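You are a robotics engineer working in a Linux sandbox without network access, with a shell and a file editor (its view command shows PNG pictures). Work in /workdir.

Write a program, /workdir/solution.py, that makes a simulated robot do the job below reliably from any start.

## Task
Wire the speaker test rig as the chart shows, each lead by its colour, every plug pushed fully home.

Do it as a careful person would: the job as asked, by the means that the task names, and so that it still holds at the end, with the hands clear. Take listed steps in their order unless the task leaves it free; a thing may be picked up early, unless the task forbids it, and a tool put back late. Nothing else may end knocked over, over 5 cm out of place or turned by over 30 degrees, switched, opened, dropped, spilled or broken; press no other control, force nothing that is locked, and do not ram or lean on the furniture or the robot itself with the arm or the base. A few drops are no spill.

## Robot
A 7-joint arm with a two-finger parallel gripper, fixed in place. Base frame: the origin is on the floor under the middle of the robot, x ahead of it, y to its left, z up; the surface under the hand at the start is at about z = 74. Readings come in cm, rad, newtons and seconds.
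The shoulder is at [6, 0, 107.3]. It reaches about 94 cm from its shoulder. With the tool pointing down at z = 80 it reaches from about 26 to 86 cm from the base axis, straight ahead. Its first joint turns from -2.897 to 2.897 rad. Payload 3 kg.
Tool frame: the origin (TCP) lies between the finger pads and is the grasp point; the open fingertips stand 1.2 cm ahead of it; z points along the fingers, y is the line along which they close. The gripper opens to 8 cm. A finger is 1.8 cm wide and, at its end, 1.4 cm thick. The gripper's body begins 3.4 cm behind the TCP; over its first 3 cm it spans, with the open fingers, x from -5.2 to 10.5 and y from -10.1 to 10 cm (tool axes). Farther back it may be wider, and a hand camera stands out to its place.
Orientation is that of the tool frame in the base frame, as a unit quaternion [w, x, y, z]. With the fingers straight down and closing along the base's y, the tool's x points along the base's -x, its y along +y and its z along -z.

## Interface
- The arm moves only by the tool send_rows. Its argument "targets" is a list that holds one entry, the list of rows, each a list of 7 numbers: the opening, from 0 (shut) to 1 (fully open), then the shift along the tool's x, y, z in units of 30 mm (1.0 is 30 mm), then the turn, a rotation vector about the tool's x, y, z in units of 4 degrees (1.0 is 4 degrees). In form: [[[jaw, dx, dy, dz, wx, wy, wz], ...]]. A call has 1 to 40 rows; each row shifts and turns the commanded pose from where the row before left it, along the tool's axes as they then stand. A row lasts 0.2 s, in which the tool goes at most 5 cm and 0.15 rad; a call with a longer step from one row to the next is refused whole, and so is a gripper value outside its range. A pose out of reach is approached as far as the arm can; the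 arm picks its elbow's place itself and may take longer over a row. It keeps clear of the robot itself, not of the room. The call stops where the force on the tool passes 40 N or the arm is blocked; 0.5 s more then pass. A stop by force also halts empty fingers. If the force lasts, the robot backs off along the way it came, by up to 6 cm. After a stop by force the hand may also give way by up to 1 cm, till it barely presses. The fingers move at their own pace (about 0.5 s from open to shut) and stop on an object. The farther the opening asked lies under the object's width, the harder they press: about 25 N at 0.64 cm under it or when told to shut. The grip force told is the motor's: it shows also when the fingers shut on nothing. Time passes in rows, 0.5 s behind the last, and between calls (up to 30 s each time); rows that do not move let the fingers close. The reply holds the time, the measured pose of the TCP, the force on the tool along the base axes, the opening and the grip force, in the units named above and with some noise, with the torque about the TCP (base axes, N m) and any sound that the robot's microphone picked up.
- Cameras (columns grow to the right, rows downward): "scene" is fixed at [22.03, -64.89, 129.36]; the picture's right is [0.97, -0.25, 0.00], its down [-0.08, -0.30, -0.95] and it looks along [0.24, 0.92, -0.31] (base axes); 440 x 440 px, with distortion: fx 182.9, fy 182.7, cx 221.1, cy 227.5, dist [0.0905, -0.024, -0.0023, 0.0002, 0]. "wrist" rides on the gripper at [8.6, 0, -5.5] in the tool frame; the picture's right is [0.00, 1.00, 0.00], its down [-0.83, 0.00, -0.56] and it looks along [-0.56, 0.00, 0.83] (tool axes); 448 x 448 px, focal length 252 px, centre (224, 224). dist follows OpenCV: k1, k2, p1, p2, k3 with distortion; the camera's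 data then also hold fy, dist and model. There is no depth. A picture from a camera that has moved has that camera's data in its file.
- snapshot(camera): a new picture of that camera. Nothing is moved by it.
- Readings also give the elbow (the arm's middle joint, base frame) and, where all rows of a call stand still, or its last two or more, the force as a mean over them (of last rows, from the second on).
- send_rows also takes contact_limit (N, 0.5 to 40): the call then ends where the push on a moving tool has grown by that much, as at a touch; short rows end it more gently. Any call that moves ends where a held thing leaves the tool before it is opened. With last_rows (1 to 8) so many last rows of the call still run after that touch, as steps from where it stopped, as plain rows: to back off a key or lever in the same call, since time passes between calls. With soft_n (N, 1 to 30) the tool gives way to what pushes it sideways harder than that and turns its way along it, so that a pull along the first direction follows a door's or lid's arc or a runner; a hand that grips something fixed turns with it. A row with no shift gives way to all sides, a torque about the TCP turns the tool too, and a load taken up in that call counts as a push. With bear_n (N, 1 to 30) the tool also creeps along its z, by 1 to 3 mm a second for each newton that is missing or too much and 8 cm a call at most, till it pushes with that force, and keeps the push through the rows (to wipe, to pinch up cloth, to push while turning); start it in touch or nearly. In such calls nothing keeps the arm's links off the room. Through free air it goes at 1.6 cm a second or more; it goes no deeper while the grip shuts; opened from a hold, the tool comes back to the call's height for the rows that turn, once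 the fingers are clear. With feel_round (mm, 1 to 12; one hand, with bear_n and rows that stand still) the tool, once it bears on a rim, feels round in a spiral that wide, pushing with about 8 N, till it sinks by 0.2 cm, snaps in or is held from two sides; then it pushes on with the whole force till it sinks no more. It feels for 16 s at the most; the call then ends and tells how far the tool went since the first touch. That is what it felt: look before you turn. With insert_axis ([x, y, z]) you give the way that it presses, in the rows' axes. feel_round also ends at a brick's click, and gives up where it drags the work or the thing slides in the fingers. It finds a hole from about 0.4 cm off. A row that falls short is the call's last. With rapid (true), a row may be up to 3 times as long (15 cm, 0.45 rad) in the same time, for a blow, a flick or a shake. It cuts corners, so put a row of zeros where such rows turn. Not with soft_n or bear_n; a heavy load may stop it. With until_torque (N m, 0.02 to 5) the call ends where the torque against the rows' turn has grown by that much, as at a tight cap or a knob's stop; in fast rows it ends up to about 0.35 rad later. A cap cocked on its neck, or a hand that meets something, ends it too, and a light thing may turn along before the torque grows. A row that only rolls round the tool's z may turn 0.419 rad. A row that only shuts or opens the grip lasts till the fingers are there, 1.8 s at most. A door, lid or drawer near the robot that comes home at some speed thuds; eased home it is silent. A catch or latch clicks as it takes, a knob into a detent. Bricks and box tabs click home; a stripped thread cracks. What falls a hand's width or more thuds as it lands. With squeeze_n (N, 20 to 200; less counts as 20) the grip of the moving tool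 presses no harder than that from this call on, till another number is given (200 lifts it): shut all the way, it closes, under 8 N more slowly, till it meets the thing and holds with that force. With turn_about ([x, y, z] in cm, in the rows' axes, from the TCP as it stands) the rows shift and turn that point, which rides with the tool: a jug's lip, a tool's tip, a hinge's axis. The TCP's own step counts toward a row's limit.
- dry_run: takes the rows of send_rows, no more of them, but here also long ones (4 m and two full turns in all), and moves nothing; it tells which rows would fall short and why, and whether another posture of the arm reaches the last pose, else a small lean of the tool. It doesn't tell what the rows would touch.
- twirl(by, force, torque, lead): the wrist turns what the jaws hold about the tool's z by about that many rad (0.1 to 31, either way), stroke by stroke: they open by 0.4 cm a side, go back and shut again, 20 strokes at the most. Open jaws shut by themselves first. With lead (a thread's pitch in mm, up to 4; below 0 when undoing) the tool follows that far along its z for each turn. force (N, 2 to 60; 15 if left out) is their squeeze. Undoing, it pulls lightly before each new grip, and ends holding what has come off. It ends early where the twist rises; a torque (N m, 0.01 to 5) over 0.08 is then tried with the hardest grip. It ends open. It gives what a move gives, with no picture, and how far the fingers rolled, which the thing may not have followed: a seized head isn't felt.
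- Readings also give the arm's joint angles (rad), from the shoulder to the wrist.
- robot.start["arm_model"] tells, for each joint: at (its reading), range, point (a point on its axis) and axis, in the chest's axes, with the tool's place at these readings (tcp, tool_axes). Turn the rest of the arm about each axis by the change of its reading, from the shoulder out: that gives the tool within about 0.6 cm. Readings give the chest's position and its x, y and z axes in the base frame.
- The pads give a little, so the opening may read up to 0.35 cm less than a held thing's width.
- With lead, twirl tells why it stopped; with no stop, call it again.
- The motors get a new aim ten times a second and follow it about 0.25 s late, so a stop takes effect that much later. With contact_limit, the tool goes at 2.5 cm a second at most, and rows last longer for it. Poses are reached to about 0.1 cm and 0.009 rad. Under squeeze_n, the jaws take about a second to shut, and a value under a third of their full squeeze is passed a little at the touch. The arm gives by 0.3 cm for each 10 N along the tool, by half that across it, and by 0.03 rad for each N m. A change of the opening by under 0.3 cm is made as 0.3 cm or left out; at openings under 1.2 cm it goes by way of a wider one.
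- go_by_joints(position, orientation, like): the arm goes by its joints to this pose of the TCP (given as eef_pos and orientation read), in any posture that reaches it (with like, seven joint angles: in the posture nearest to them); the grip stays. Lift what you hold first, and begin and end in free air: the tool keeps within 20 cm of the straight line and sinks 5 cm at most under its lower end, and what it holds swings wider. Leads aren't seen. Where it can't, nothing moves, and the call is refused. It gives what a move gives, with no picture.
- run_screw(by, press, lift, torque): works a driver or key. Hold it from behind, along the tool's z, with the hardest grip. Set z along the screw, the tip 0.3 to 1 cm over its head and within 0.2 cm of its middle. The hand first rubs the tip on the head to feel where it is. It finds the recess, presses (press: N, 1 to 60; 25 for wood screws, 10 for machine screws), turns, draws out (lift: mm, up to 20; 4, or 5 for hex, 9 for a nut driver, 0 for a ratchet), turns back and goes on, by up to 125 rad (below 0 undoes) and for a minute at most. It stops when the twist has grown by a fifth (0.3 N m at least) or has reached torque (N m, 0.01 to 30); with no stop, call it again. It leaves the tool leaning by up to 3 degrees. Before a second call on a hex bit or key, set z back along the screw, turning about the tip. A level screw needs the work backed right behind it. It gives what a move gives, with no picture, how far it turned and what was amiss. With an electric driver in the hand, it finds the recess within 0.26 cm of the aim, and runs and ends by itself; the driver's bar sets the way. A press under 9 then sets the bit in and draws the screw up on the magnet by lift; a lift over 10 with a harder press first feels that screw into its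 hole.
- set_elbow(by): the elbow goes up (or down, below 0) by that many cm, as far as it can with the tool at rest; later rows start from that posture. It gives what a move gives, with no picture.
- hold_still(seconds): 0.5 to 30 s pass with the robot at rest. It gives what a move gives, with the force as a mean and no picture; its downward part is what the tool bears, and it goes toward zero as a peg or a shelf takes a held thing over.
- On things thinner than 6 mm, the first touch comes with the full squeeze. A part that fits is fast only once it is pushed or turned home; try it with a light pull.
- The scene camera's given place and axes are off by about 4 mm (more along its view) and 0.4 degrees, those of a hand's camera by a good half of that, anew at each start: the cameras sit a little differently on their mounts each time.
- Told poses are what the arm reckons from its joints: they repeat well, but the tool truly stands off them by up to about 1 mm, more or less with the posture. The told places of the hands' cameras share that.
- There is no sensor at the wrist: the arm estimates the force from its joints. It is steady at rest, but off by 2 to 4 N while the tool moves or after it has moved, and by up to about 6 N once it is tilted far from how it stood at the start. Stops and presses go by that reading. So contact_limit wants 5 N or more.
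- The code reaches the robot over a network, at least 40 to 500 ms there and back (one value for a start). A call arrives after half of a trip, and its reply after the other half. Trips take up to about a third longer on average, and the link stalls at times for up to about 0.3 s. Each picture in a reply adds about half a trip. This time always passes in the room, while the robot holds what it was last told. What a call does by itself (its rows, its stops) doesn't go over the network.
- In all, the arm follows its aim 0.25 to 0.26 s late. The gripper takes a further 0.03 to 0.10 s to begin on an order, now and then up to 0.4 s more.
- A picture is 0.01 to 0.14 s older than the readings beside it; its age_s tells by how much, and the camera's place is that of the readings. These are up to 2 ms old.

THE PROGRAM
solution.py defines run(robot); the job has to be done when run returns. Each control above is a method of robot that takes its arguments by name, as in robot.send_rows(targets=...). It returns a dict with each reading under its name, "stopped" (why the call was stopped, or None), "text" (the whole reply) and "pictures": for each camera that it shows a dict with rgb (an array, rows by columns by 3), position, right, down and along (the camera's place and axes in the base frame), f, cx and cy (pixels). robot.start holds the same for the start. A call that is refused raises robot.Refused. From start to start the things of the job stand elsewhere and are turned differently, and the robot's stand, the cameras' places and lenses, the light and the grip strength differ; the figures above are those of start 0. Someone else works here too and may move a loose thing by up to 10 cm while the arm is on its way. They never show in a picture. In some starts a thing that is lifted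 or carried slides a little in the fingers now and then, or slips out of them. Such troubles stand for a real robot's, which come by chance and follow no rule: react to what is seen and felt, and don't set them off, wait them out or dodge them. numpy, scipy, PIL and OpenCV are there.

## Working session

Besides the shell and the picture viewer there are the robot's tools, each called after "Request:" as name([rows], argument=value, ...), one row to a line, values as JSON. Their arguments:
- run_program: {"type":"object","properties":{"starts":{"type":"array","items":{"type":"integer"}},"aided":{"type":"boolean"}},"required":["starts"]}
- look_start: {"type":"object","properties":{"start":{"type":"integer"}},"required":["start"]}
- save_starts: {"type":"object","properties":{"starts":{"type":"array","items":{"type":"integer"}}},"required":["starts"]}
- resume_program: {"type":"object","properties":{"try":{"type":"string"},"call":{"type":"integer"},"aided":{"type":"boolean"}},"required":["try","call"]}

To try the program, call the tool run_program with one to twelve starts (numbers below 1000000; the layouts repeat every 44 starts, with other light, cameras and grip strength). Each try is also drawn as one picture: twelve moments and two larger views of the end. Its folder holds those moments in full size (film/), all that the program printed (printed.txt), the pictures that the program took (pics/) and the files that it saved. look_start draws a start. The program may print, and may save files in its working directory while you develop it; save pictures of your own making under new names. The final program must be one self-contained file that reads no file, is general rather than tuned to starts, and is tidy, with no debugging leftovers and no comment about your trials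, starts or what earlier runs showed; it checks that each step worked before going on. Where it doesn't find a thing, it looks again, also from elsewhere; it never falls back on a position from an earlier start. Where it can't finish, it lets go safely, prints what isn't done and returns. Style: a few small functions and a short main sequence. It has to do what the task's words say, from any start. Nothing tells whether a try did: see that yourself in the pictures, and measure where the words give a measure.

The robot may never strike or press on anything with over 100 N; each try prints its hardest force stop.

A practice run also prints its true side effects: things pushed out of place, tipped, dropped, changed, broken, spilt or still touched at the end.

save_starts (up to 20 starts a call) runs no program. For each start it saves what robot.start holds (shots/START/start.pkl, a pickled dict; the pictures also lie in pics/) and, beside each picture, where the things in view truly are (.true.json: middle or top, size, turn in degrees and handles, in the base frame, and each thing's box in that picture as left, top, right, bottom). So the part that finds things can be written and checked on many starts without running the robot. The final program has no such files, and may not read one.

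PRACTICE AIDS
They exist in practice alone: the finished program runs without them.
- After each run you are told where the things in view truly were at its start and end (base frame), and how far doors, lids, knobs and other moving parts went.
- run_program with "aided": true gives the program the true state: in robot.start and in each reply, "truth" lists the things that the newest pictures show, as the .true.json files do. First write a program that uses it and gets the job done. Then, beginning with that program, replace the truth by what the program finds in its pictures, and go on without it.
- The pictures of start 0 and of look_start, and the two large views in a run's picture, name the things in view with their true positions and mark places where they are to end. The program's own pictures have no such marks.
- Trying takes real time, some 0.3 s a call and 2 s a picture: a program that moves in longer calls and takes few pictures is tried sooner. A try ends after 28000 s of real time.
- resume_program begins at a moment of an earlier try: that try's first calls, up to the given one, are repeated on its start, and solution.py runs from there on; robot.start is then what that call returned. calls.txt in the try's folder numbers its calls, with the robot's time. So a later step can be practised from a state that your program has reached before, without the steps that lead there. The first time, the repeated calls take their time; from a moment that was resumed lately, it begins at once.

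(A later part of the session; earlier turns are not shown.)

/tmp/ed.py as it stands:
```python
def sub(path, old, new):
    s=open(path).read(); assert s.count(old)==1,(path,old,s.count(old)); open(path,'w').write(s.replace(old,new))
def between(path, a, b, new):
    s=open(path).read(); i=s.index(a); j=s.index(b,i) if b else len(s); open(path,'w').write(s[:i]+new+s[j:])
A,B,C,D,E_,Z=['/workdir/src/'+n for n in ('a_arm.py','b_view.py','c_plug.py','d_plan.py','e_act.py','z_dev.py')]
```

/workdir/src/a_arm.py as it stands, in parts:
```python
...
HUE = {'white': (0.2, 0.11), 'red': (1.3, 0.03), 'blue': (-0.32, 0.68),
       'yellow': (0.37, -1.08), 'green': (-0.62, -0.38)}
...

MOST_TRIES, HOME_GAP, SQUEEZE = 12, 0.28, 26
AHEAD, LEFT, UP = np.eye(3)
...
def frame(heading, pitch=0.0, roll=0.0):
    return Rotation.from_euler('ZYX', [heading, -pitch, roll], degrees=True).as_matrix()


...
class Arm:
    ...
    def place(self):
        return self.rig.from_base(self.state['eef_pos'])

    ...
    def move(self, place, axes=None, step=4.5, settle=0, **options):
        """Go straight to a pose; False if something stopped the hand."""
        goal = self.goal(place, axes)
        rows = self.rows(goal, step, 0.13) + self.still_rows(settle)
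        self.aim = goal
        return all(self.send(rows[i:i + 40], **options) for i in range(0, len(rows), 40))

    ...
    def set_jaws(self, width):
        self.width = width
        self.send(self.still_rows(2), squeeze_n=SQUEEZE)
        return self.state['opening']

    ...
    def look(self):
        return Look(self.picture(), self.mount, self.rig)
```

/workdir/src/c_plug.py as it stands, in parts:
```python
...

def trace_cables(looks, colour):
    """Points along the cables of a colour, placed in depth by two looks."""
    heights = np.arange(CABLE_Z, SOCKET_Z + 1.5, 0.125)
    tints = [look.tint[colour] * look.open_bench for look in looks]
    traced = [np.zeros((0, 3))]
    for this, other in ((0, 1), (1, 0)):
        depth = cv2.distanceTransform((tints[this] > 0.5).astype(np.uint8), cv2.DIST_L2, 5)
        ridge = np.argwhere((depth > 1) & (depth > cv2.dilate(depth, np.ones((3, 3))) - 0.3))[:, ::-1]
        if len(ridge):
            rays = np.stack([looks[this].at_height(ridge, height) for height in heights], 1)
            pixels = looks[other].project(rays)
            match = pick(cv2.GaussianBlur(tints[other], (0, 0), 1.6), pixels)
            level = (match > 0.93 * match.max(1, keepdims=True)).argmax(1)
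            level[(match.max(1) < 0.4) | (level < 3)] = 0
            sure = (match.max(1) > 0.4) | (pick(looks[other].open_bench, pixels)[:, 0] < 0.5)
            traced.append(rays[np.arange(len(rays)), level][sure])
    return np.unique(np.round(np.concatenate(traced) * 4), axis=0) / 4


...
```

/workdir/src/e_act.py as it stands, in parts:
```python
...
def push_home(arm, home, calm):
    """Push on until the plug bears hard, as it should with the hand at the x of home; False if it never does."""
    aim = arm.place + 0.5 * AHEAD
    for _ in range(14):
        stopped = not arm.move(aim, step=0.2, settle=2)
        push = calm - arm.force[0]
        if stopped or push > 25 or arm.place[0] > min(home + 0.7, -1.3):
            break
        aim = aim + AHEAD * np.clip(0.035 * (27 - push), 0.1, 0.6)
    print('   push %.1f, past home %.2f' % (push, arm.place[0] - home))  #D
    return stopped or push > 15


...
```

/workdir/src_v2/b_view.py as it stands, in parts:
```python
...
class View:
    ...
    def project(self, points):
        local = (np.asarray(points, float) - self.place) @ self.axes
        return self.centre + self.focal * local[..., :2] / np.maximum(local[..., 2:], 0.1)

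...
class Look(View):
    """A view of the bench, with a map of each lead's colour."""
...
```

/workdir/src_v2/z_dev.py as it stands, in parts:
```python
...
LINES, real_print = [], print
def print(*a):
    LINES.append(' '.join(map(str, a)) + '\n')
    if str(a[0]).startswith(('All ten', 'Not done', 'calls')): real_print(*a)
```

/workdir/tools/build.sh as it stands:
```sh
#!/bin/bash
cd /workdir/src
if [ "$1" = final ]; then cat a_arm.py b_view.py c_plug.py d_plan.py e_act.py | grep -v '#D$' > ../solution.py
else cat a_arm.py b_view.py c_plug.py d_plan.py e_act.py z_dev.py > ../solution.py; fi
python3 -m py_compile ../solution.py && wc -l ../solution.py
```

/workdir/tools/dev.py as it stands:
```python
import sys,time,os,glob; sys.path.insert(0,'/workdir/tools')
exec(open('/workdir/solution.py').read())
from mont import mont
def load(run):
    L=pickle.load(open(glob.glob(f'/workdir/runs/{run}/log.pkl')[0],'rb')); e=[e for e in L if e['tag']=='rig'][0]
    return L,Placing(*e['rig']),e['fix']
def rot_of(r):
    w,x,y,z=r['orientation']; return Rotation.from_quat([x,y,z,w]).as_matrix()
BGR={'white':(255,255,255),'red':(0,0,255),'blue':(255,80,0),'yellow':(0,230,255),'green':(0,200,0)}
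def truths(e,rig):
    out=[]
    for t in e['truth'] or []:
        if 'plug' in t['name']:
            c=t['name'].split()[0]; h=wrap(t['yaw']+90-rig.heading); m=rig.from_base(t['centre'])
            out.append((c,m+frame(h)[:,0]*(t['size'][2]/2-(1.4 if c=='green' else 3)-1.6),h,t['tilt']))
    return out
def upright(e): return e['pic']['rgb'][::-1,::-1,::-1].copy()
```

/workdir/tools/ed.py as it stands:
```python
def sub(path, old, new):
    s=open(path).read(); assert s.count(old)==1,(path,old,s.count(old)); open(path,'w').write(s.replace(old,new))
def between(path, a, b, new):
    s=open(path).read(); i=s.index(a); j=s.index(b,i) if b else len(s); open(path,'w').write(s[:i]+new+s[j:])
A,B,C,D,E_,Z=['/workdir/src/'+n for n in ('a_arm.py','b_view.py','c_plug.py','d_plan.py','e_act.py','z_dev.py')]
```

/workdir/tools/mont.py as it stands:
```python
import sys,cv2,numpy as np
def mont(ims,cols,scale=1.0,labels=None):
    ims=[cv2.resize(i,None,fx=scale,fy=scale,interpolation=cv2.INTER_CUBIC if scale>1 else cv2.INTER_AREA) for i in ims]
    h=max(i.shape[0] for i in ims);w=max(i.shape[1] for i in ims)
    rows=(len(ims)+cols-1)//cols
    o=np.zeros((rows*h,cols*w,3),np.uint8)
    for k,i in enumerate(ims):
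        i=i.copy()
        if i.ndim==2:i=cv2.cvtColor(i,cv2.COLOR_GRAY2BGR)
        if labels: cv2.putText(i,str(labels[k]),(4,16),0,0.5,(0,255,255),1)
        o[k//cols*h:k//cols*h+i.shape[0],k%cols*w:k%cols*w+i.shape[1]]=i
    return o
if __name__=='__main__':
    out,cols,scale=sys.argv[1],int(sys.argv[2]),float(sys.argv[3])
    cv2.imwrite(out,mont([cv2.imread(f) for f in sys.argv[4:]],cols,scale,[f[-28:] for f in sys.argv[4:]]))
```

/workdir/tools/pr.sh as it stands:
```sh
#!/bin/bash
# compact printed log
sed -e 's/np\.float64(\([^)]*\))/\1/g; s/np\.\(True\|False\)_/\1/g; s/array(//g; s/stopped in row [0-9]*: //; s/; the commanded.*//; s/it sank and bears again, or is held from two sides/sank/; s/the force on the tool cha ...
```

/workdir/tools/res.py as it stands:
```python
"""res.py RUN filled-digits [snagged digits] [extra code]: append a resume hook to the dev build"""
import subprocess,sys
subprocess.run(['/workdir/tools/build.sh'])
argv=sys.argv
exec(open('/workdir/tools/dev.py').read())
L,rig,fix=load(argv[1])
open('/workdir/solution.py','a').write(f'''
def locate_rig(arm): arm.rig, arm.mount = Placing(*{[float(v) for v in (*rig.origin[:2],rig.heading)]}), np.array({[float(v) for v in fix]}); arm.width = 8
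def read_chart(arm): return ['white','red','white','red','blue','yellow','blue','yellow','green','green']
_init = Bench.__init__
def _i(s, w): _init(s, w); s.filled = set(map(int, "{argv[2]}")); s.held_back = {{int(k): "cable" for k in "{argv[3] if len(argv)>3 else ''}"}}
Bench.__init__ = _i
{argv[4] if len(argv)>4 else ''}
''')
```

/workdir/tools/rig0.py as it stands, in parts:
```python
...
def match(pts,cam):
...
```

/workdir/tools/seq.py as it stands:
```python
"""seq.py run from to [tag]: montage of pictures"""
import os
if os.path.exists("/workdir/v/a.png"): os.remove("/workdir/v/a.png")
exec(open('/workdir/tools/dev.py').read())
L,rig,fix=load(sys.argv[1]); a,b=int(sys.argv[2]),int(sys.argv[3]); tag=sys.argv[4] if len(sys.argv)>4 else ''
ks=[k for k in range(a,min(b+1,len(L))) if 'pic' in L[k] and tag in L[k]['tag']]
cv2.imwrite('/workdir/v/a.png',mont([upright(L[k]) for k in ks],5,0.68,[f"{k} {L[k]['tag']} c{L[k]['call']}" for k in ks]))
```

View /workdir/v/a.png

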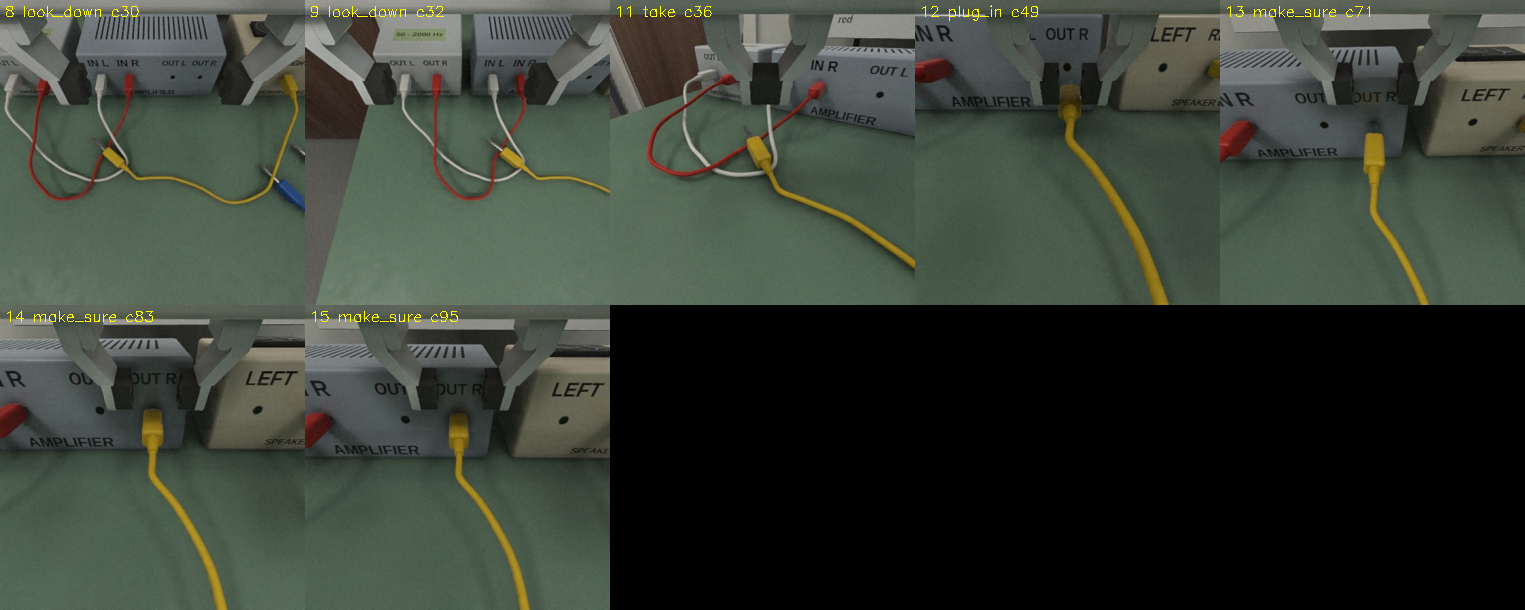

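```bash
cd /workdir && for d in runs/021_*; do echo "$(basename $d): $(grep -E '^   (push|gap .* 1$|feel|opening)' $d/log.txt | awk '/opening/{f=$4} /feel/{gsub(/\[/,"",$0); d=$2} /push/{p=$2; h=$5} /gap/{printf "(%s F%s d%s p%s h%s g%s) ",$2,f,d,p,h,$4}')"; done | cut -c1-420
```

```text
021_start33: (3 F26 d1.86 p26.8, h0.18 g0.07) (1 F26 d1.92 p26.2, h0.21 g0.01) (5 F26 d1.47 p26.9, h-0.61 g1.03) (5 F26 d1.47 p27.6, h0.04 g0.07) (7 F26 d2.08 p25.5, h0.24 g0.06) (9 F26 d1.07 p25.8, h0.17 g0.08) (8 F26 d1.15 p25.7, h0.25 g0.04) (0 F26 d1.83 p27.0, h0.11 g0.01) (2 F26 d2.08 p25.8, h0.58 g0.02) (4 F26 d1.32 p27.0, h-0.92 g1.20) (4 F26 d1.32 p28.3, h0.02 g0.14) (6 F26 d1.99 p26.9, h0.18 g0.07) 
021_start34: (2 F28 d2.01 p25.5, h0.09 g0.04) (3 F28 d2. p26.0, h0.27 g0.16) (1 F27 d1.97 p26.9, h0.27 g0.09) (0 F28 d1.97 p27.5, h0.10 g0.05) (5 F28 d1.84 p27.2, h0.27 g0.10) (7 F28 d1.93 p25.0, h0.17 g0.06) (4 F28 d2.05 p27.4, h0.21 g0.13) (6 F28 d2.07 p25.8, h0.19 g0.06) (8 F28 d1.3 p25.4, h0.27 g0.13) (9 F28 d1.05 p28.5, h0.18 g0.14) 
021_start35: (0 F23 d1.77 p29.1, h0.11 g0.01) (2 F23 d1.87 p26.2, h0.05 g0.01) (3 F23 d1.89 p26.2, h0.17 g0.03) (1 F23 d2.05 p27.7, h0.20 g0.15) (5 F23 d2. p25.2, h0.14 g0.09) (4 F23 d1.84 p26.0, h0.13 g0.02) (7 F23 d2.1 p27.8, h0.19 g0.16) (6 F23 d2.18 p25.7, h0.34 g0.09) (8 F23 d1.1 p27.0, h0.18 g0.11) (9 F23 d1.02 p27.5, h0.10 g0.12) 
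021_start37: (0 F22 d1.88 p20.6, h0.86 g0.07) (2 F23 d1.8 p20.2, h0.84 g0.08) (7 F24 d2. p19.9, h0.92 g0.08) (5 F23 d2.04 p21.3, h0.82 g0.27) (3 F23 d1.44 p19.4, h0.78 g0.11) (1 F22 d1.95 p26.2, h0.42 g0.11) (4 F22 d2.02 p20.0, h0.78 g0.19) (6 F23 d1.74 p22.0, h0.79 g0.17) (8 F23 d1.15 p24.2, h0.71 g0.06) (9 F23 d1.09 p20.9, h0.83 g0.20) 
021_start38: (0 F25 d1.55 p27.1, h0.09 g-0.05) (2 F25 d1.99 p27.4, h0.10 g0.04) (3 F25 d1.93 p25.2, h0.16 g-0.02) (1 F24 d2.07 p26.5, h0.25 g-0.00) (9 F24 d1.19 p25.5, h0.22 g0.03) (8 F24 d1.21 p25.2, h0.26 g0.01) (7 F25 d1.95 p25.2, h0.17 g0.10) (6 F24 d1.94 p26.2, h0.23 g0.11) (5 F24 d2.01 p27.4, h0.33 g0.02) (4 F24 d2.16 p28.0, h0.23 g0.07) 
021_start39: (0 F24 d1.97 p27.4, h0.08 g0.02) (2 F24 d1.86 p26.4, h0.09 g0.02) (7 F24 d2. p26.8, h0.13 g0.04) (4 F24 d1.94 p26.5, h0.17 g0.08) (6 F23 d1.87 p29.5, h0.17 g0.13) (5 F25 d1.8 p28.1, h0.20 g0.11) (3 F24 d2.08 p27.6, h0.15 g0.06) (1 F24 d1.96 p25.7, h0.26 g0.08) (8 F24 d1.02 p28.1, h0.11 g0.17) (9 F25 d1.41 p28.1, h0.05 g0.29) (9 F25 d1.41 p28.3, h-0.24 g0.18) 
021_start40: (3 F22 d2.14 p25.2, h0.19 g0.03) (1 F23 d1.98 p27.4, h0.22 g0.09) (0 F23 d1.65 p27.6, h0.22 g0.02) (2 F23 d1.82 p27.5, h0.08 g0.02) (5 F22 d1.86 p26.5, h0.18 g0.19) (4 F23 d1.9 p25.8, h0.17 g0.03) (7 F23 d1.91 p28.3, h0.18 g0.10) (6 F22 d1.69 p26.9, h0.19 g0.14) (8 F22 d1.1 p27.3, h0.16 g0.22) (9 F22 d1.12 p25.8, h0.20 g0.22) 
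021_start41: (1 F24 d1.91 p26.3, h0.23 g0.07) (0 F25 d1.83 p25.5, h0.08 g0.00) (2 F26 d1.93 p25.7, h0.09 g0.01) (3 F25 d2.06 p25.2, h0.20 g0.17) (5 F25 d1.72 p28.9, h0.25 g0.09) (7 F24 d2.02 p26.9, h0.21 g0.14) (4 F26 d1.93 p27.8, h0.17 g0.10) (6 F26 d1.98 p27.7, h0.20 g0.09) (8 F26 d1.12 p27.4, h0.23 g0.06) (9 F25 d1.07 p28.0, h0.13 g0.08) 
021_start42: (1 F23 d1.95 p26.0, h0.20 g0.22) (3 F23 d1.97 p27.5, h0.18 g0.14) (0 F22 d1.87 p21.3, h0.89 g0.14) (2 F23 d1.77 p25.5, h-0.06 g0.07) (5 F23 d1.91 p25.0, h0.22 g0.06) (4 F23 d2.04 p21.8, h0.80 g0.08) (6 F22 d2.01 p25.8, h0.17 g0.16) (7 F23 d1.12 p9.0, h0.83 g0.21) (7 F23 d2.02 p25.4, h-0.02 g0.27) (8 F23 d1.17 p26.2, h0.21 g0.18) (9 F24 d1.17 p25.1, h0.73 g0.04) 
021_start43: (3 F23 d1.99 p25.2, h0.34 g0.13) (1 F23 d1.98 p25.6, h0.24 g0.23) (0 F25 d1.84 p28.5, h0.08 g0.06) (2 F24 d1.9 p25.2, h0.12 g0.06) (5 F23 d1.91 p25.9, h0.40 g0.12) (7 F23 d1.91 p26.7, h0.18 g0.09) (4 F25 d2.04 p27.0, h0.21 g0.17) (6 F26 d2. p26.7, h0.10 g0.07) (8 F24 d1.11 p25.1, h0.31 g0.12) (9 F25 d1.11 p26.7, h0.30 g0.06) 
021_start45: (1 F26 d1.91 p27.0, h0.18 g0.05) (3 F26 d1.97 p27.8, h0.22 g0.17) (0 F26 d1.97 p26.9, h0.04 g0.07) (2 F26 d1.93 p28.1, h0.09 g0.07) (4 F26 d1.72 p27.3, h0.14 g0.15) (6 F26 d1.94 p27.0, h0.20 g0.17) (7 F26 d1.84 p26.9, h0.14 g0.11) (8 F26 d1.02 p26.6, h0.13 g0.21) (9 F26 d1.09 p28.6, h0.14 g0.20) 
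021_start61: (0 F23 d2.18 p25.0, h0.30 g0.06) (2 F23 d2.05 p25.4, h0.13 g-0.02) (3 F23 d1.97 p26.0, h0.29 g0.05) (1 F23 d1.98 p26.2, h0.30 g0.30) (1 F23 d1.98 p25.4, h0.36 g0.31) (1 F23 d1.98 p25.2, h-0.25 g0.34) (4 F23 d2. p25.7, h0.17 g0.12) (6 F23 d1.91 p26.8, h0.27 g0.10) (9 F24 d1.05 p26.0, h0.14 g0.15) (8 F23 d1.07 p26.8, h0.11 g0.19) (7 F24 d1.97 p25.5, h0.15 g0.12) (5 F22 d1.86 p23.5, h0.74 g0.11) 
```

```bash
cd /workdir && bash tools/pr.sh 021_start42 | sed -n '/== 6[0-9]/,$p' | cut -c1-170 | head -75; python3 tools/seq.py 021_start42 62 80
```

```text
== 60 blue 6 [ -6.6 -47.6 74.8 -43.9 0.2 5.3] cost 0.10 at [-0.5 -0. 0.9] head -34 tilt 15 w 3.3 side 0.0 fit
 above [-0.05 0.08 -0.01 0.52 0.04 0.48] 0.8
 short 0.05
 opening 1.33 force 22
 held [ 0.3 -0.03 -1.16 0.11 -14.84 0.03] 0.78 guess [ 0.24 -0. -1.06 0. -15. 0. ] front -15.3
 hole [ 0. -0.03 0.04]
 feel [2.01 0.01 0.01] sank
 push 25.8, past home 0.17
 depth [ 3.17 -0.01 -0.09] None
 gap 6 blue 0.16 share 0.81 dy -0.02 pitch 0 roll 3 1
== 66 yellow 7 [-10.4 -38.5 74.7 -35.3 -1.2 4.1] cost 0.91 at [-1.3 0. 0.9] head -25 tilt 15 w 3.3 side 0.0 fit
 above [-0.05 0.03 0. 1.1 0.15 -1.32] 0.67
 short 0.08
 opening 1.33 force 22
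 held [ 1.32 -0.03 -1.42 0.32 -13.02 -0.11] 0.71 guess [ 0.98 -0. -1.3 0. -15. 0. ] front 6.0
 put down at [-12.3 -43.5 75.7]
 NOT PLUGGED
 [359] stop in ['move', 'creep', 'withdraw', 'work_on']: contact
 hooked [ -9.7 -43. 90. ]
== 71 yellow 7 [-10.6 -42. 74.7 -38.2 1.6 -1.5] cost 0.02 at [-0.5 -0. 0.9] head -38 tilt 15 w 3.0 side 0.0 fit
 above [-0.01 0.07 -0.02 0.39 -0.25 -0.54] 0.58
 short 0.05
 opening 1.33 force 23
 held [ 0.25 -0.05 -1.1 0.1 -14.82 -0.13] 0.66 guess [ 0.24 0. -1.04 0. -15. 0. ] front -6.3
 hole [ 0. -0.02 0. ]
 feel [0.15 0.23 0.55] None
 held [ 0.54 -0.08 -0.92 0.06 -28.05 0.04] 0.8 guess [ 0.29 -0.05 -0.88 0. -6.32 0. ] front -5.5
 hole [0. 0. 0.02]
 feel [0.44 0.41 0.37] None
 held [ 1.11 -0.15 -0.89 -0.01 -22.66 0.03] 0.86 guess [ 0.7 -0.08 -0.45 0. -9.05 0. ] front -7.2
 hole [0. 0. 0.03]
 feel [1.12 0.6 0.37] None
 push 9.0, past home 0.83
 depth [3.83 0.66 0.53] None
 [413] stop in ['move', 'creep', 'let_go', 'work_on']: contact
 gap 7 yellow 0.21 share 0.04 dy -0.00 pitch 0 roll -1 1
 [415] stop in ['move', 'creep', 'withdraw', 'work_on']: contact
 hooked [ -2.7 -42.8 82. ]
 [418] stop in ['move', 'creep', 'withdraw', 'work_on']: contact
 hooked [ -2.6 -42.2 86.4]
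== 82 yellow 7 [ -4.9 -43.2 74.8 -18.9 1.1 0.1] cost 0.18 at [-0.5 -0. 0.9] head -19 tilt 20 w 2.3 side 0.0 fit
 above [ 0.02 0. -0.03 0.73 -1.13 0.34] 0.79
 short 0.18
 opening 1.33 force 23
 held [ 0.36 -0.06 -1.34 0. -19.34 -0. ] 0.81 guess [ 0.12 0. -1.11 0. -20. 0. ] front -19.8
 hole [ 0. -0.02 0.02]
 feel [ 2.02 -0.01 0.01] sank
 push 25.4, past home -0.02
 depth [ 2.98 -0.06 -0.05] None
 gap 7 yellow 0.27 share 0.83 dy -0.06 pitch -0 roll -1 1
== 88 green 8 [-10.9 -58.3 74.6 27. 0.5 -8. ] cost 0.00 at [-0.5 -0. 1. ] head 27 tilt 15 w 3.0 side 0.0 fit
 above [ 0.09 0.02 -0. -0.2 0.29 4.63] 0.8
 short 0.08
 opening 1.33 force 23
 held [ 0.4 -0.04 -1.18 0.14 -14.29 -0. ] 0.75 guess [ 0.19 -0. -1.19 0. -15. 0. ] front -14.8
 hole [ 0. -0.05 0.02]
 feel [ 1.17 0.07 -0.01] sank
 push 26.2, past home 0.21
 depth [ 1.61 0.03 -0.05] None
 gap 8 green 0.18 share 0.77 dy -0.00 pitch 0 roll 0 1
== 94 green 9 [ -7.6 -64. 74.7 -12.7 2.2 3.3] cost 0.00 at [-0.5 -0. 0.9] head -13 tilt 15 w 3.0 side 0.0 fit
 above [ 0.02 0.01 -0.01 -1.13 -0.22 -2.17] 0.8
 short 0.08
 opening 1.34 force 24
 held [ 0.55 -0.04 -1.37 0.01 -12.92 0.07] 0.82 guess [ 0.3 -0. -1.07 0. -15. 0. ] front -13.4
 hole [ 0. -0.04 0.04]
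 feel [ 1.17 0.02 -0.06] sank
 push 25.1, past home 0.73
 depth [ 2.13 -0.03 -0.26] None
 gap 9 green 0.04 share 0.66 dy -0.05 pitch -0 roll -4 1
 gap 0 white 0.07 share 0.82 dy 0.02 pitch -0 roll 0 2
 gap 1 red 0.07 share 0.74 dy 0.00 pitch -0 roll -5 2
 gap 2 white 0.13 share 0.79 dy 0.02 pitch 0 roll 10 2
 gap 3 red 0.10 share 0.77 dy 0.03 pitch -0 roll 11 2
 gap 4 blue 0.08 share 0.79 dy -0.05 pitch -0 roll -0 2
```

View /workdir/v/a.png

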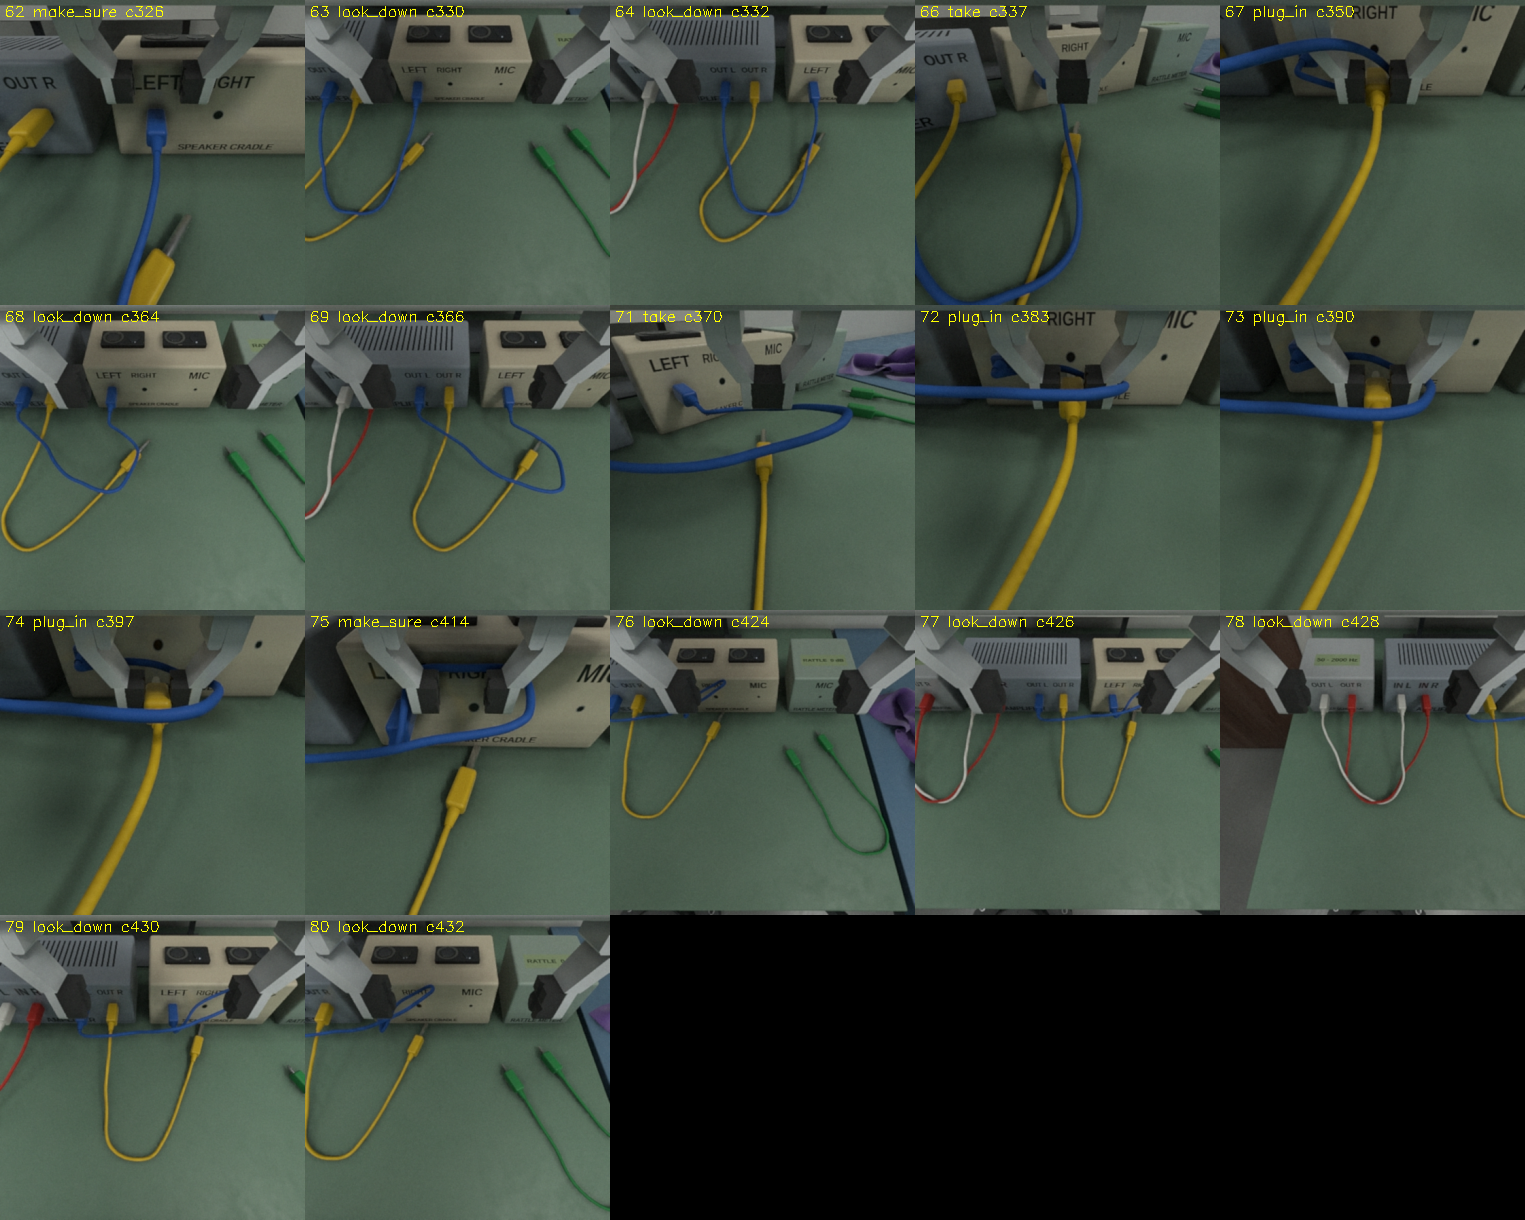

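```bash
cd /workdir && cat > /tmp/d.py <<'E'
import re,glob,numpy as np
R=[]
for f in sorted(glob.glob('/workdir/runs/0[12][019]*/log.txt')):
    for l in open(f):
        m=re.match(r'\s+held \[(.*?)\] ([\d.]+) guess.*front (\S+)',l)
        if m:
            p=[float(x) for x in m.group(1).split()]; R.append((f.split('/')[-2],p[4],float(m.group(3)),float(m.group(2)),p[0],p[2]))
d=np.array([r[2]-r[1] for r in R]); print(len(d),np.percentile(d,[0,1,5,25,50,75,95,99,100]).round(1))
for r in R:
    if abs(r[2]-r[1])>2.5 or r[3]<0.6: print(r)
E
python3 /tmp/d.py
```

```text
248 [-9.  -1.  -0.5 -0.5 -0.5 -0.5  1.  17.3 22.6]
('019_start25', -24.8, -25.3, 0.59, 2.29, -1.28)
('019_start30', -10.51, -19.5, 0.44, 0.93, -1.49)
('019_start6', -28.69, -17.2, 0.75, 0.31, -1.39)
('021_start34', -35.08, -20.1, 0.77, 0.09, -1.51)
('021_start38', -13.78, 7.7, 0.83, 1.21, -1.44)
('021_start39', -34.02, -29.0, 0.82, -0.18, -1.09)
('021_start42', -13.02, 6.0, 0.71, 1.32, -1.42)
('021_start42', -14.82, -6.3, 0.66, 0.25, -1.1)
('021_start42', -28.05, -5.5, 0.8, 0.54, -0.92)
('021_start42', -22.66, -7.2, 0.86, 1.11, -0.89)
('021_start43', -33.55, -19.5, 0.79, 0.13, -1.5)
('021_start61', -30.92, -16.4, 0.77, 0.42, -1.49)
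```

```bash
cd /workdir && python3 - <<'E'
exec(open('tools/ed.py').read())
sub(E_,"""        stopped = not arm.move(aim, step=0.2, settle=2)
        push = calm""","""        stopped = not arm.move(aim, step=0.2, settle=2, squeeze_n=FIRM if arm.place[0] > home - 1.3 else GENTLE)
        push = calm""")
sub(A,"MOST_TRIES, HOME_GAP, SQUEEZE = 12, 0.28, 26","""# A gentle squeeze lets a plug align with its socket; a firm one keeps it from sliding in the last push.
GENTLE, FIRM = 26, 40
MOST_TRIES, HOME_GAP = 12, 0.28""")
sub(A,"squeeze_n=SQUEEZE","squeeze_n=GENTLE")
E
python3 tools/res.py 021_start42 0123456 "" "MOST_TRIES=8
def wire_up(arm, bench):
    bench.filled |= {8, 9}
    plug_in_loose_ends(arm, bench)
    raise Stuck(sorted(bench.filled))"
```

```text
1149 ../solution.py
```

Request:
resume_program(try="021_start42", call=329)

```text
start 42: the program ran to its end; ended at 785 s after 75 calls; force stops 0; side effects: none; picture: runs/027_start42/film.png
truly, at the start (base frame, cm): white lead middle [40.3, -7.8, 74.3]; white plug middle [53.1, -6.4, 74.7], turned -100.0 degrees; white plug middle [51.9, -13.3, 74.7], turned -100.0 degrees; red lead middle [38.8, 8.9, 74.3]; red plug middle [51.4, 6.4, 74.7], turned -117.0 degrees; red plug middle [48.2, 0.1, 74.7], turned -117.0 degrees; blue lead middle [45.7, -37.1, 74.3]; blue plug middle [57.0, -31.1, 74.7], turned -78.0 degrees; blue plug middle [58.5, -37.9, 74.7], turned -78.0 degrees; yellow lead middle [39.5, -24.7, 74.3]; yellow plug middle [50.7, -18.3, 74.7], turned -76.0 degrees; yellow plug middle [52.4, -25.1, 74.7], turned -76.0 degrees; green lead middle [44.4, -55.5, 74.3]; green plug middle [53.2, -47.2, 74.7], turned -63.0 degrees; green plug middle [56.3, -53.4, 74.7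], turned -63.0 degrees
truly, at the end (base frame, cm): white lead middle [51.5, 2.8, 76.4]; white plug middle [63.2, 11.0, 78.5], turned -90.0 degrees; white plug middle [63.2, -3.0, 78.5], turned -90.0 degrees; red lead middle [51.5, 0.7, 76.3]; red plug middle [63.2, 6.0, 78.5], turned -90.0 degrees; red plug middle [63.2, -7.5, 78.5], turned -90.0 degrees; blue lead middle [52.8, -25.5, 78.3]; blue plug middle [63.2, -14.5, 78.5], turned -90.0 degrees; blue plug middle [63.2, -28.0, 78.5], turned -90.0 degrees; yellow lead middle [51.3, -25.9, 76.4]; yellow plug middle [63.2, -19.0, 78.5], turned -90.0 degrees; yellow plug middle [63.2, -33.0, 78.5], turned -90.0 degrees; green lead middle [44.4, -55.5, 74.3]; green plug middle [53.2, -47.2, 74.7], turned -63.0 degrees; green plug middle [56.3, -53.4, 74.7], turned -63.0 degrees
truly, parts that move: door lever turns from 0 (shut) to 40 (open) degrees: -0 at the start, -0 to -0 on the way, -0 at the end
Not done: [0, 1, 2, 3, 4, 5, 6, 7, 8, 9]
calls 75 pictures 12 time 785.2
```

Request:
resume_program(try="021_start42", call=363)

```text
start 42: the program ran to its end; ended at 783 s after 41 calls; force stops 0; side effects: none; picture: runs/028_start42/film.png
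truly, at the start (base frame, cm): white lead middle [40.3, -7.8, 74.3]; white plug middle [53.1, -6.4, 74.7], turned -100.0 degrees; white plug middle [51.9, -13.3, 74.7], turned -100.0 degrees; red lead middle [38.8, 8.9, 74.3]; red plug middle [51.4, 6.4, 74.7], turned -117.0 degrees; red plug middle [48.2, 0.1, 74.7], turned -117.0 degrees; blue lead middle [45.7, -37.1, 74.3]; blue plug middle [57.0, -31.1, 74.7], turned -78.0 degrees; blue plug middle [58.5, -37.9, 74.7], turned -78.0 degrees; yellow lead middle [39.5, -24.7, 74.3]; yellow plug middle [50.7, -18.3, 74.7], turned -76.0 degrees; yellow plug middle [52.4, -25.1, 74.7], turned -76.0 degrees; green lead middle [44.4, -55.5, 74.3]; green plug middle [53.2, -47.2, 74.7], turned -63.0 degrees; green plug middle [56.3, -53.4, 74.7], turned -63.0 degrees
truly, at the end (base frame, cm): white lead middle [51.5, 2.8, 76.4]; white plug middle [63.2, 11.0, 78.5], turned -90.0 degrees; white plug middle [63.2, -3.0, 78.5], turned -90.0 degrees; red lead middle [51.5, 0.7, 76.3]; red plug middle [63.2, 6.0, 78.5], turned -90.0 degrees; red plug middle [63.2, -7.5, 78.5], turned -90.0 degrees; blue lead middle [53.0, -25.6, 78.2]; blue plug middle [63.2, -14.5, 78.5], turned -90.0 degrees; blue plug middle [63.2, -28.0, 78.5], turned -90.0 degrees; yellow lead middle [51.3, -25.8, 76.4]; yellow plug middle [63.2, -19.0, 78.5], turned -90.0 degrees; yellow plug middle [63.2, -33.0, 78.5], turned -90.0 degrees; green lead middle [44.4, -55.5, 74.3]; green plug middle [53.2, -47.2, 74.7], turned -63.0 degrees; green plug middle [56.3, -53.4, 74.7], turned -63.0 degrees
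Not done: [0, 1, 2, 3, 4, 5, 6, 7, 8, 9]
calls 41 pictures 8 time 782.4
```

```bash
cd /workdir && bash tools/pr.sh 027_start42 | cut -c1-200; bash tools/pr.sh 028_start42 | cut -c1-200
```

```text
== 7 yellow 7 [-10.4 -38.5 74.7 -35.3 -1.7 3.7] cost 1.00 at [-1.3 0. 1. ] head -15 tilt 15 w 3.7 side 0.0 fit
 above [ 0.01 0.01 -0.02 0.75 -1.41 -0.01] 0.73
 short 0.04
 opening 1.34 force 23
 lift at [0. 3.]
 held [ 1.74 0. -2.18 0. -33.83 -0.01] 0.74 guess [ 0.94 -0. -1.31 0. -15. 0. ] front -8.3
 put down at [-12.3 -43.5 75.8]
 NOT PLUGGED
 [37] stop in ['move', 'creep', 'withdraw', 'work_on']: contact
 hooked [ -9.8 -43. 90. ]
== 12 yellow 7 [ -8.1 -39.2 74.8 -24.8 -0.1 1.9] cost 0.03 at [-0.5 0. 0.9] head -25 tilt 15 w 3.0 side 0.0 fit
 above [-0.05 0.05 -0.02 0.92 -0.76 -0.76] 0.62
 short 0.11
 opening 1.33 force 22
 lift at [-2.1 2. ]
 held [ 0.37 -0.05 -1.19 0.14 -13.5 -0.02] 0.79 guess [ 0.25 0. -1.1 0. -15. 0. ] front -15.0
 hole [ 0. -0. 0.01]
 feel [1.9 0.01 0.02] sank
 push 27.6, past home 0.10
 gap 7 yellow 0.21 share 0.82 dy 0.00 pitch 0 roll 2 1
Not done: [0, 1, 2, 3, 4, 5, 6, 7, 8, 9]
calls 75 pictures 12 time 785.2
== 7 yellow 7 [-10.6 -42. 74.7 -37.9 0.1 3.9] cost 0.21 at [-0.5 0. 0.9] head -38 tilt 15 w 3.0 side 0.0 fit
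 above [ 0.01 0.04 -0.02 0.38 -0.06 -0.5 ] 0.6
 short 0.05
 opening 1.34 force 22
 lift at [-2. 4.]
 held [ 0.27 -0.04 -1.11 0.28 -14.87 0.02] 0.79 guess [ 0.25 -0. -1.04 0. -15. 0. ] front -15.4
 hole [0. 0.01 0. ]
 feel [ 1.98 -0.05 -0.02] sank
 push 25.5, past home 0.05
 gap 7 yellow 0.23 share 0.78 dy -0.01 pitch 0 roll 2 1
Not done: [0, 1, 2, 3, 4, 5, 6, 7, 8, 9]
calls 41 pictures 8 time 782.4
```

```bash
cd /workdir && python3 tools/show.py 027_start42 7 12 && cp v/a.png v/b.png && python3 tools/show.py 028_start42 7 && python3 -c "
import cv2,numpy as np
a,b=cv2.imread('v/b.png'),cv2.imread('v/a.png'); cv2.imwrite('v/a.png',np.vstack([a,b]))"
```

```text
(no output)
```

View /workdir/v/a.png

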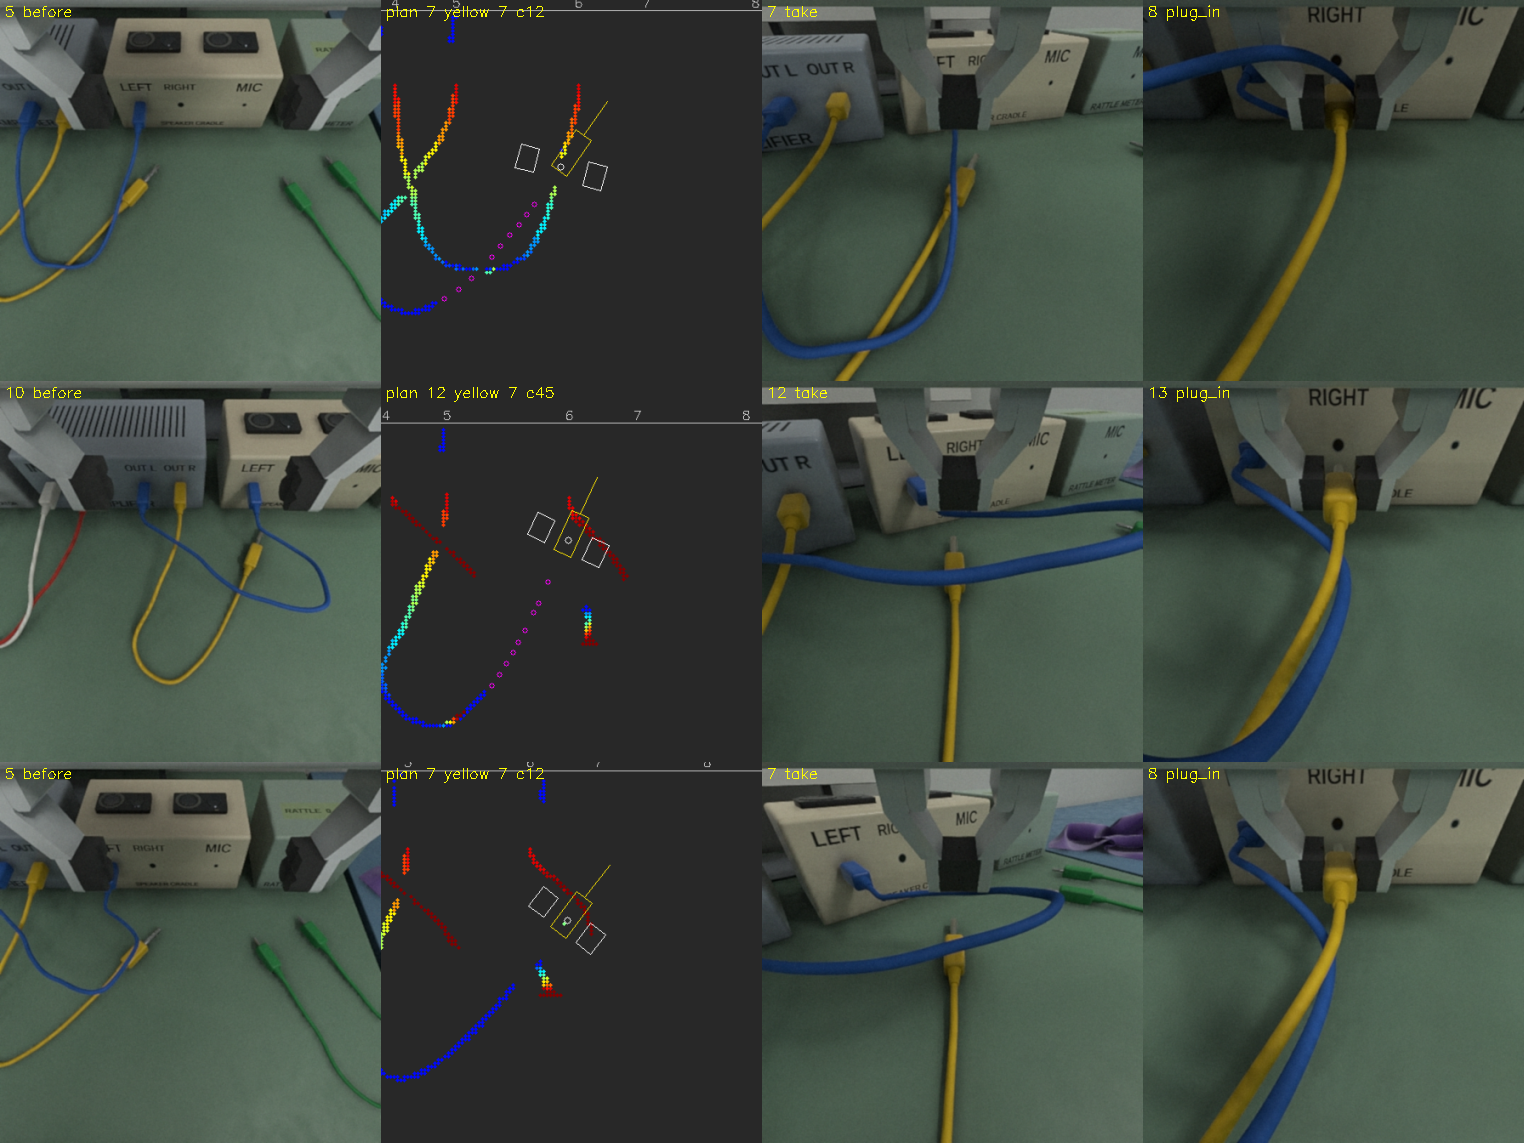

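```bash
cd /workdir && tools/build.sh && cat > /tmp/d.py <<'E'
exec(open('/workdir/tools/dev.py').read())
L,rig,fix=load('027_start42')
looks=[Look(L[k]['pic'],fix,rig) for k in (4,5)]
ims=[]
for lk in looks:
    u,v=lk.project([-11,-38.5,76]).astype(int)
    c=lambda im: cv2.resize(im[max(0,v-60):v+60,max(0,u-60):u+60][::-1,::-1],(448,448),interpolation=cv2.INTER_NEAREST)
    ims+=[c(lk.rgb[...,::-1]), c(np.dstack([(lk.tint['blue']*lk.open_bench*255).astype(np.uint8)]*3))]
cv2.imwrite('/workdir/v/a.png',mont(ims,4,0.85,['']*4))
E
python3 /tmp/d.py
```

```text
1149 ../solution.py
```

View /workdir/v/a.png

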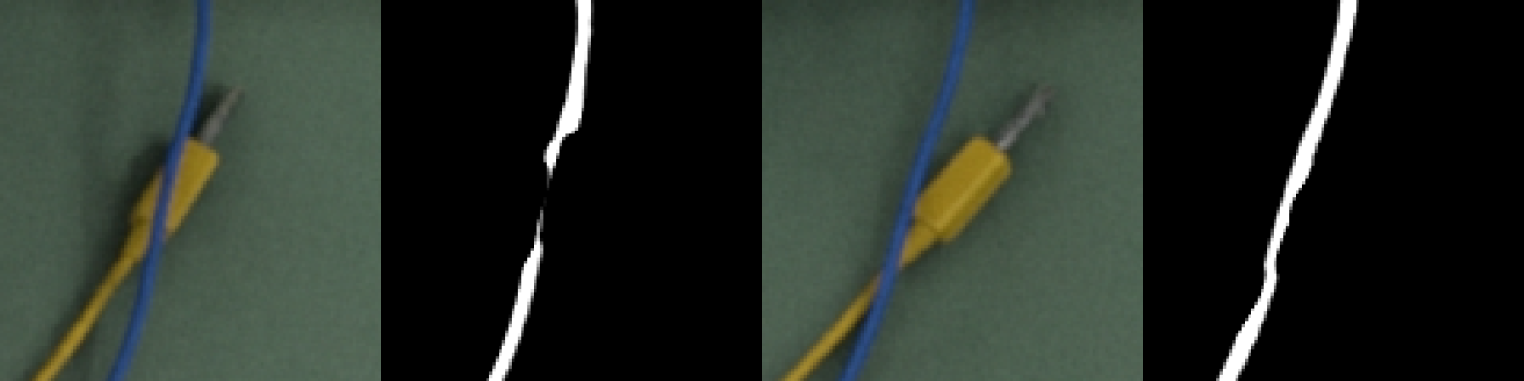

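```bash
cd /workdir && python3 - <<'E'
exec(open('tools/ed.py').read())
sub(C,'''def trace_cables(looks, colour):''','''def bridge_gaps(tint):
    """Close the short, straight gaps in a cable's colour where it crosses another."""
    mask = (tint > 0.5).astype(np.uint8)
    for angle in range(0, 180, 10):
        ends = [np.round(13 + side * frame(angle)[:2, 0]).astype(int).tolist() for side in (-13, 13)]
        line = cv2.line(np.zeros((27, 27), np.uint8), *ends, 1)
        line |= line[::-1, ::-1]
        along = cv2.morphologyEx(mask, cv2.MORPH_OPEN, line[7:-7, 7:-7])
        bridge = cv2.morphologyEx(along, cv2.MORPH_CLOSE, line) > mask
        tint = np.maximum(tint, cv2.dilate(bridge.astype(np.uint8), np.ones((2, 2))))
    return tint


def trace_cables(looks, colour):''')
sub(C,"tints = [look.tint[colour] * look.open_bench for look in looks]","tints = [bridge_gaps(look.tint[colour] * look.open_bench) for look in looks]")
E
tools/build.sh && cat > /tmp/d.py <<'E'
exec(open('/workdir/tools/dev.py').read())
ims=[]
for run,k in (('027_start42',4),('023_start45',4),('021_start42',68),('019_start25',30)):
    L,rig,fix=load(run)
    while L[k]['tag']!='look_down': k+=1
    lk=Look(L[k]['pic'],fix,rig); t=time.time()
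    out=lk.rgb[...,::-1].copy()//2
    for c in HUE:
        a=lk.tint[c]*lk.open_bench; b=bridge_gaps(a); out[a>0.5]=np.array(BGR[c])*0.7; out[(b>0.5)&(a<=0.5)]=(255,0,255)
    real_print(time.time()-t); ims.append(cv2.resize(out[::-1,::-1][100:400,74:374],(448,448),interpolation=cv2.INTER_NEAREST))
cv2.imwrite('/workdir/v/a.png',mont(ims,4,0.9,['']*4))
E
python3 /tmp/d.py
```

```text
1162 ../solution.py
0.03757953643798828
0.03956103324890137
0.041669607162475586
0.0412287712097168
```

View /workdir/v/a.png

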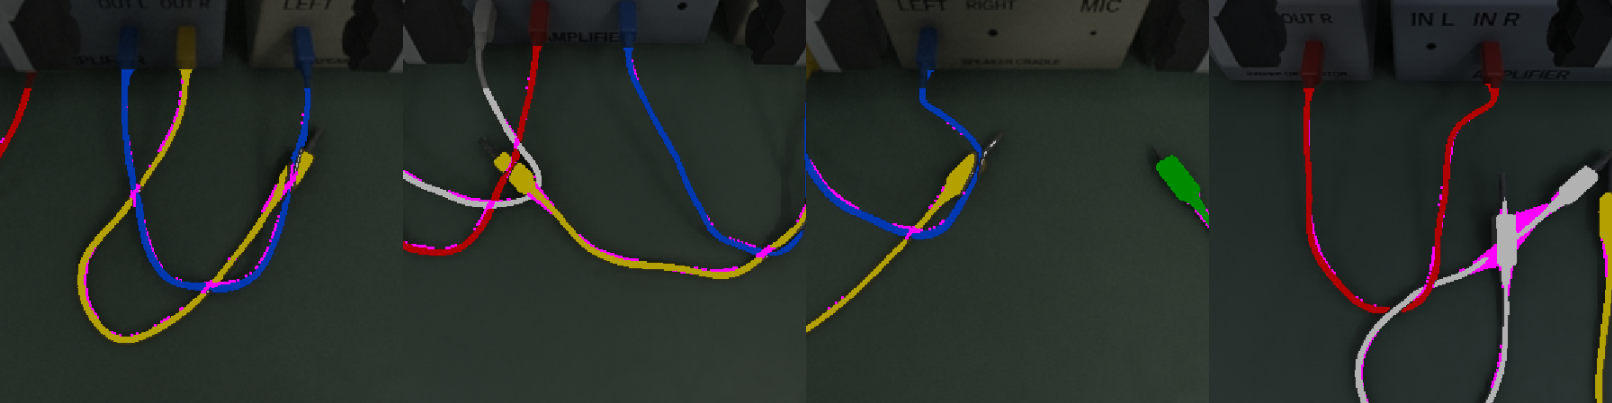

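```bash
cd /workdir && python3 - <<'E'
exec(open('tools/ed.py').read())
between(C,'def bridge_gaps(tint):','def trace_cables','''def cable_tint(look, colour):
    """A colour's map on the open bench, with the short gaps closed where a cable crosses another."""
    tint = look.tint[colour] * look.open_bench
    mask = (tint > 0.5).astype(np.uint8)
    near_others = cv2.dilate(sum(look.tint[other] for other in HUE if other != colour), np.ones((9, 9))) > 0.3
    for angle in range(0, 180, 10):
        ends = [np.round(13 + side * frame(angle)[:2, 0]).astype(int).tolist() for side in (-13, 13)]
        line = cv2.line(np.zeros((27, 27), np.uint8), *ends, 1)
        line |= line[::-1, ::-1]
        along = cv2.morphologyEx(mask, cv2.MORPH_OPEN, line[7:-7, 7:-7])
        bridge = cv2.morphologyEx(along, cv2.MORPH_CLOSE, line) > mask
        tint = np.maximum(tint, cv2.dilate(bridge.astype(np.uint8), np.ones((2, 2))) * near_others)
    return tint


''')
sub(C,"tints = [bridge_gaps(look.tint[colour] * look.open_bench) for look in looks]","tints = [cable_tint(look, colour) for look in looks]")
E
sed -n '/^def cable_tint/,/^def front_pitch/p' src/c_plug.py | tail -25 | head -8
python3 tools/res.py 021_start42 0123456 "" "MOST_TRIES=8
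def wire_up(arm, bench):
    bench.filled |= {8, 9}
    plug_in_loose_ends(arm, bench)
    raise Stuck(sorted(bench.filled))"
```

```text
        bridge = cv2.morphologyEx(along, cv2.MORPH_CLOSE, line) > mask
        tint = np.maximum(tint, cv2.dilate(bridge.astype(np.uint8), np.ones((2, 2))) * near_others)
    return tint


def trace_cables(looks, colour):
    """Points along the cables of a colour, placed in depth by two looks."""
    heights = np.arange(CABLE_Z, SOCKET_Z + 1.5, 0.125)
1164 ../solution.py
```

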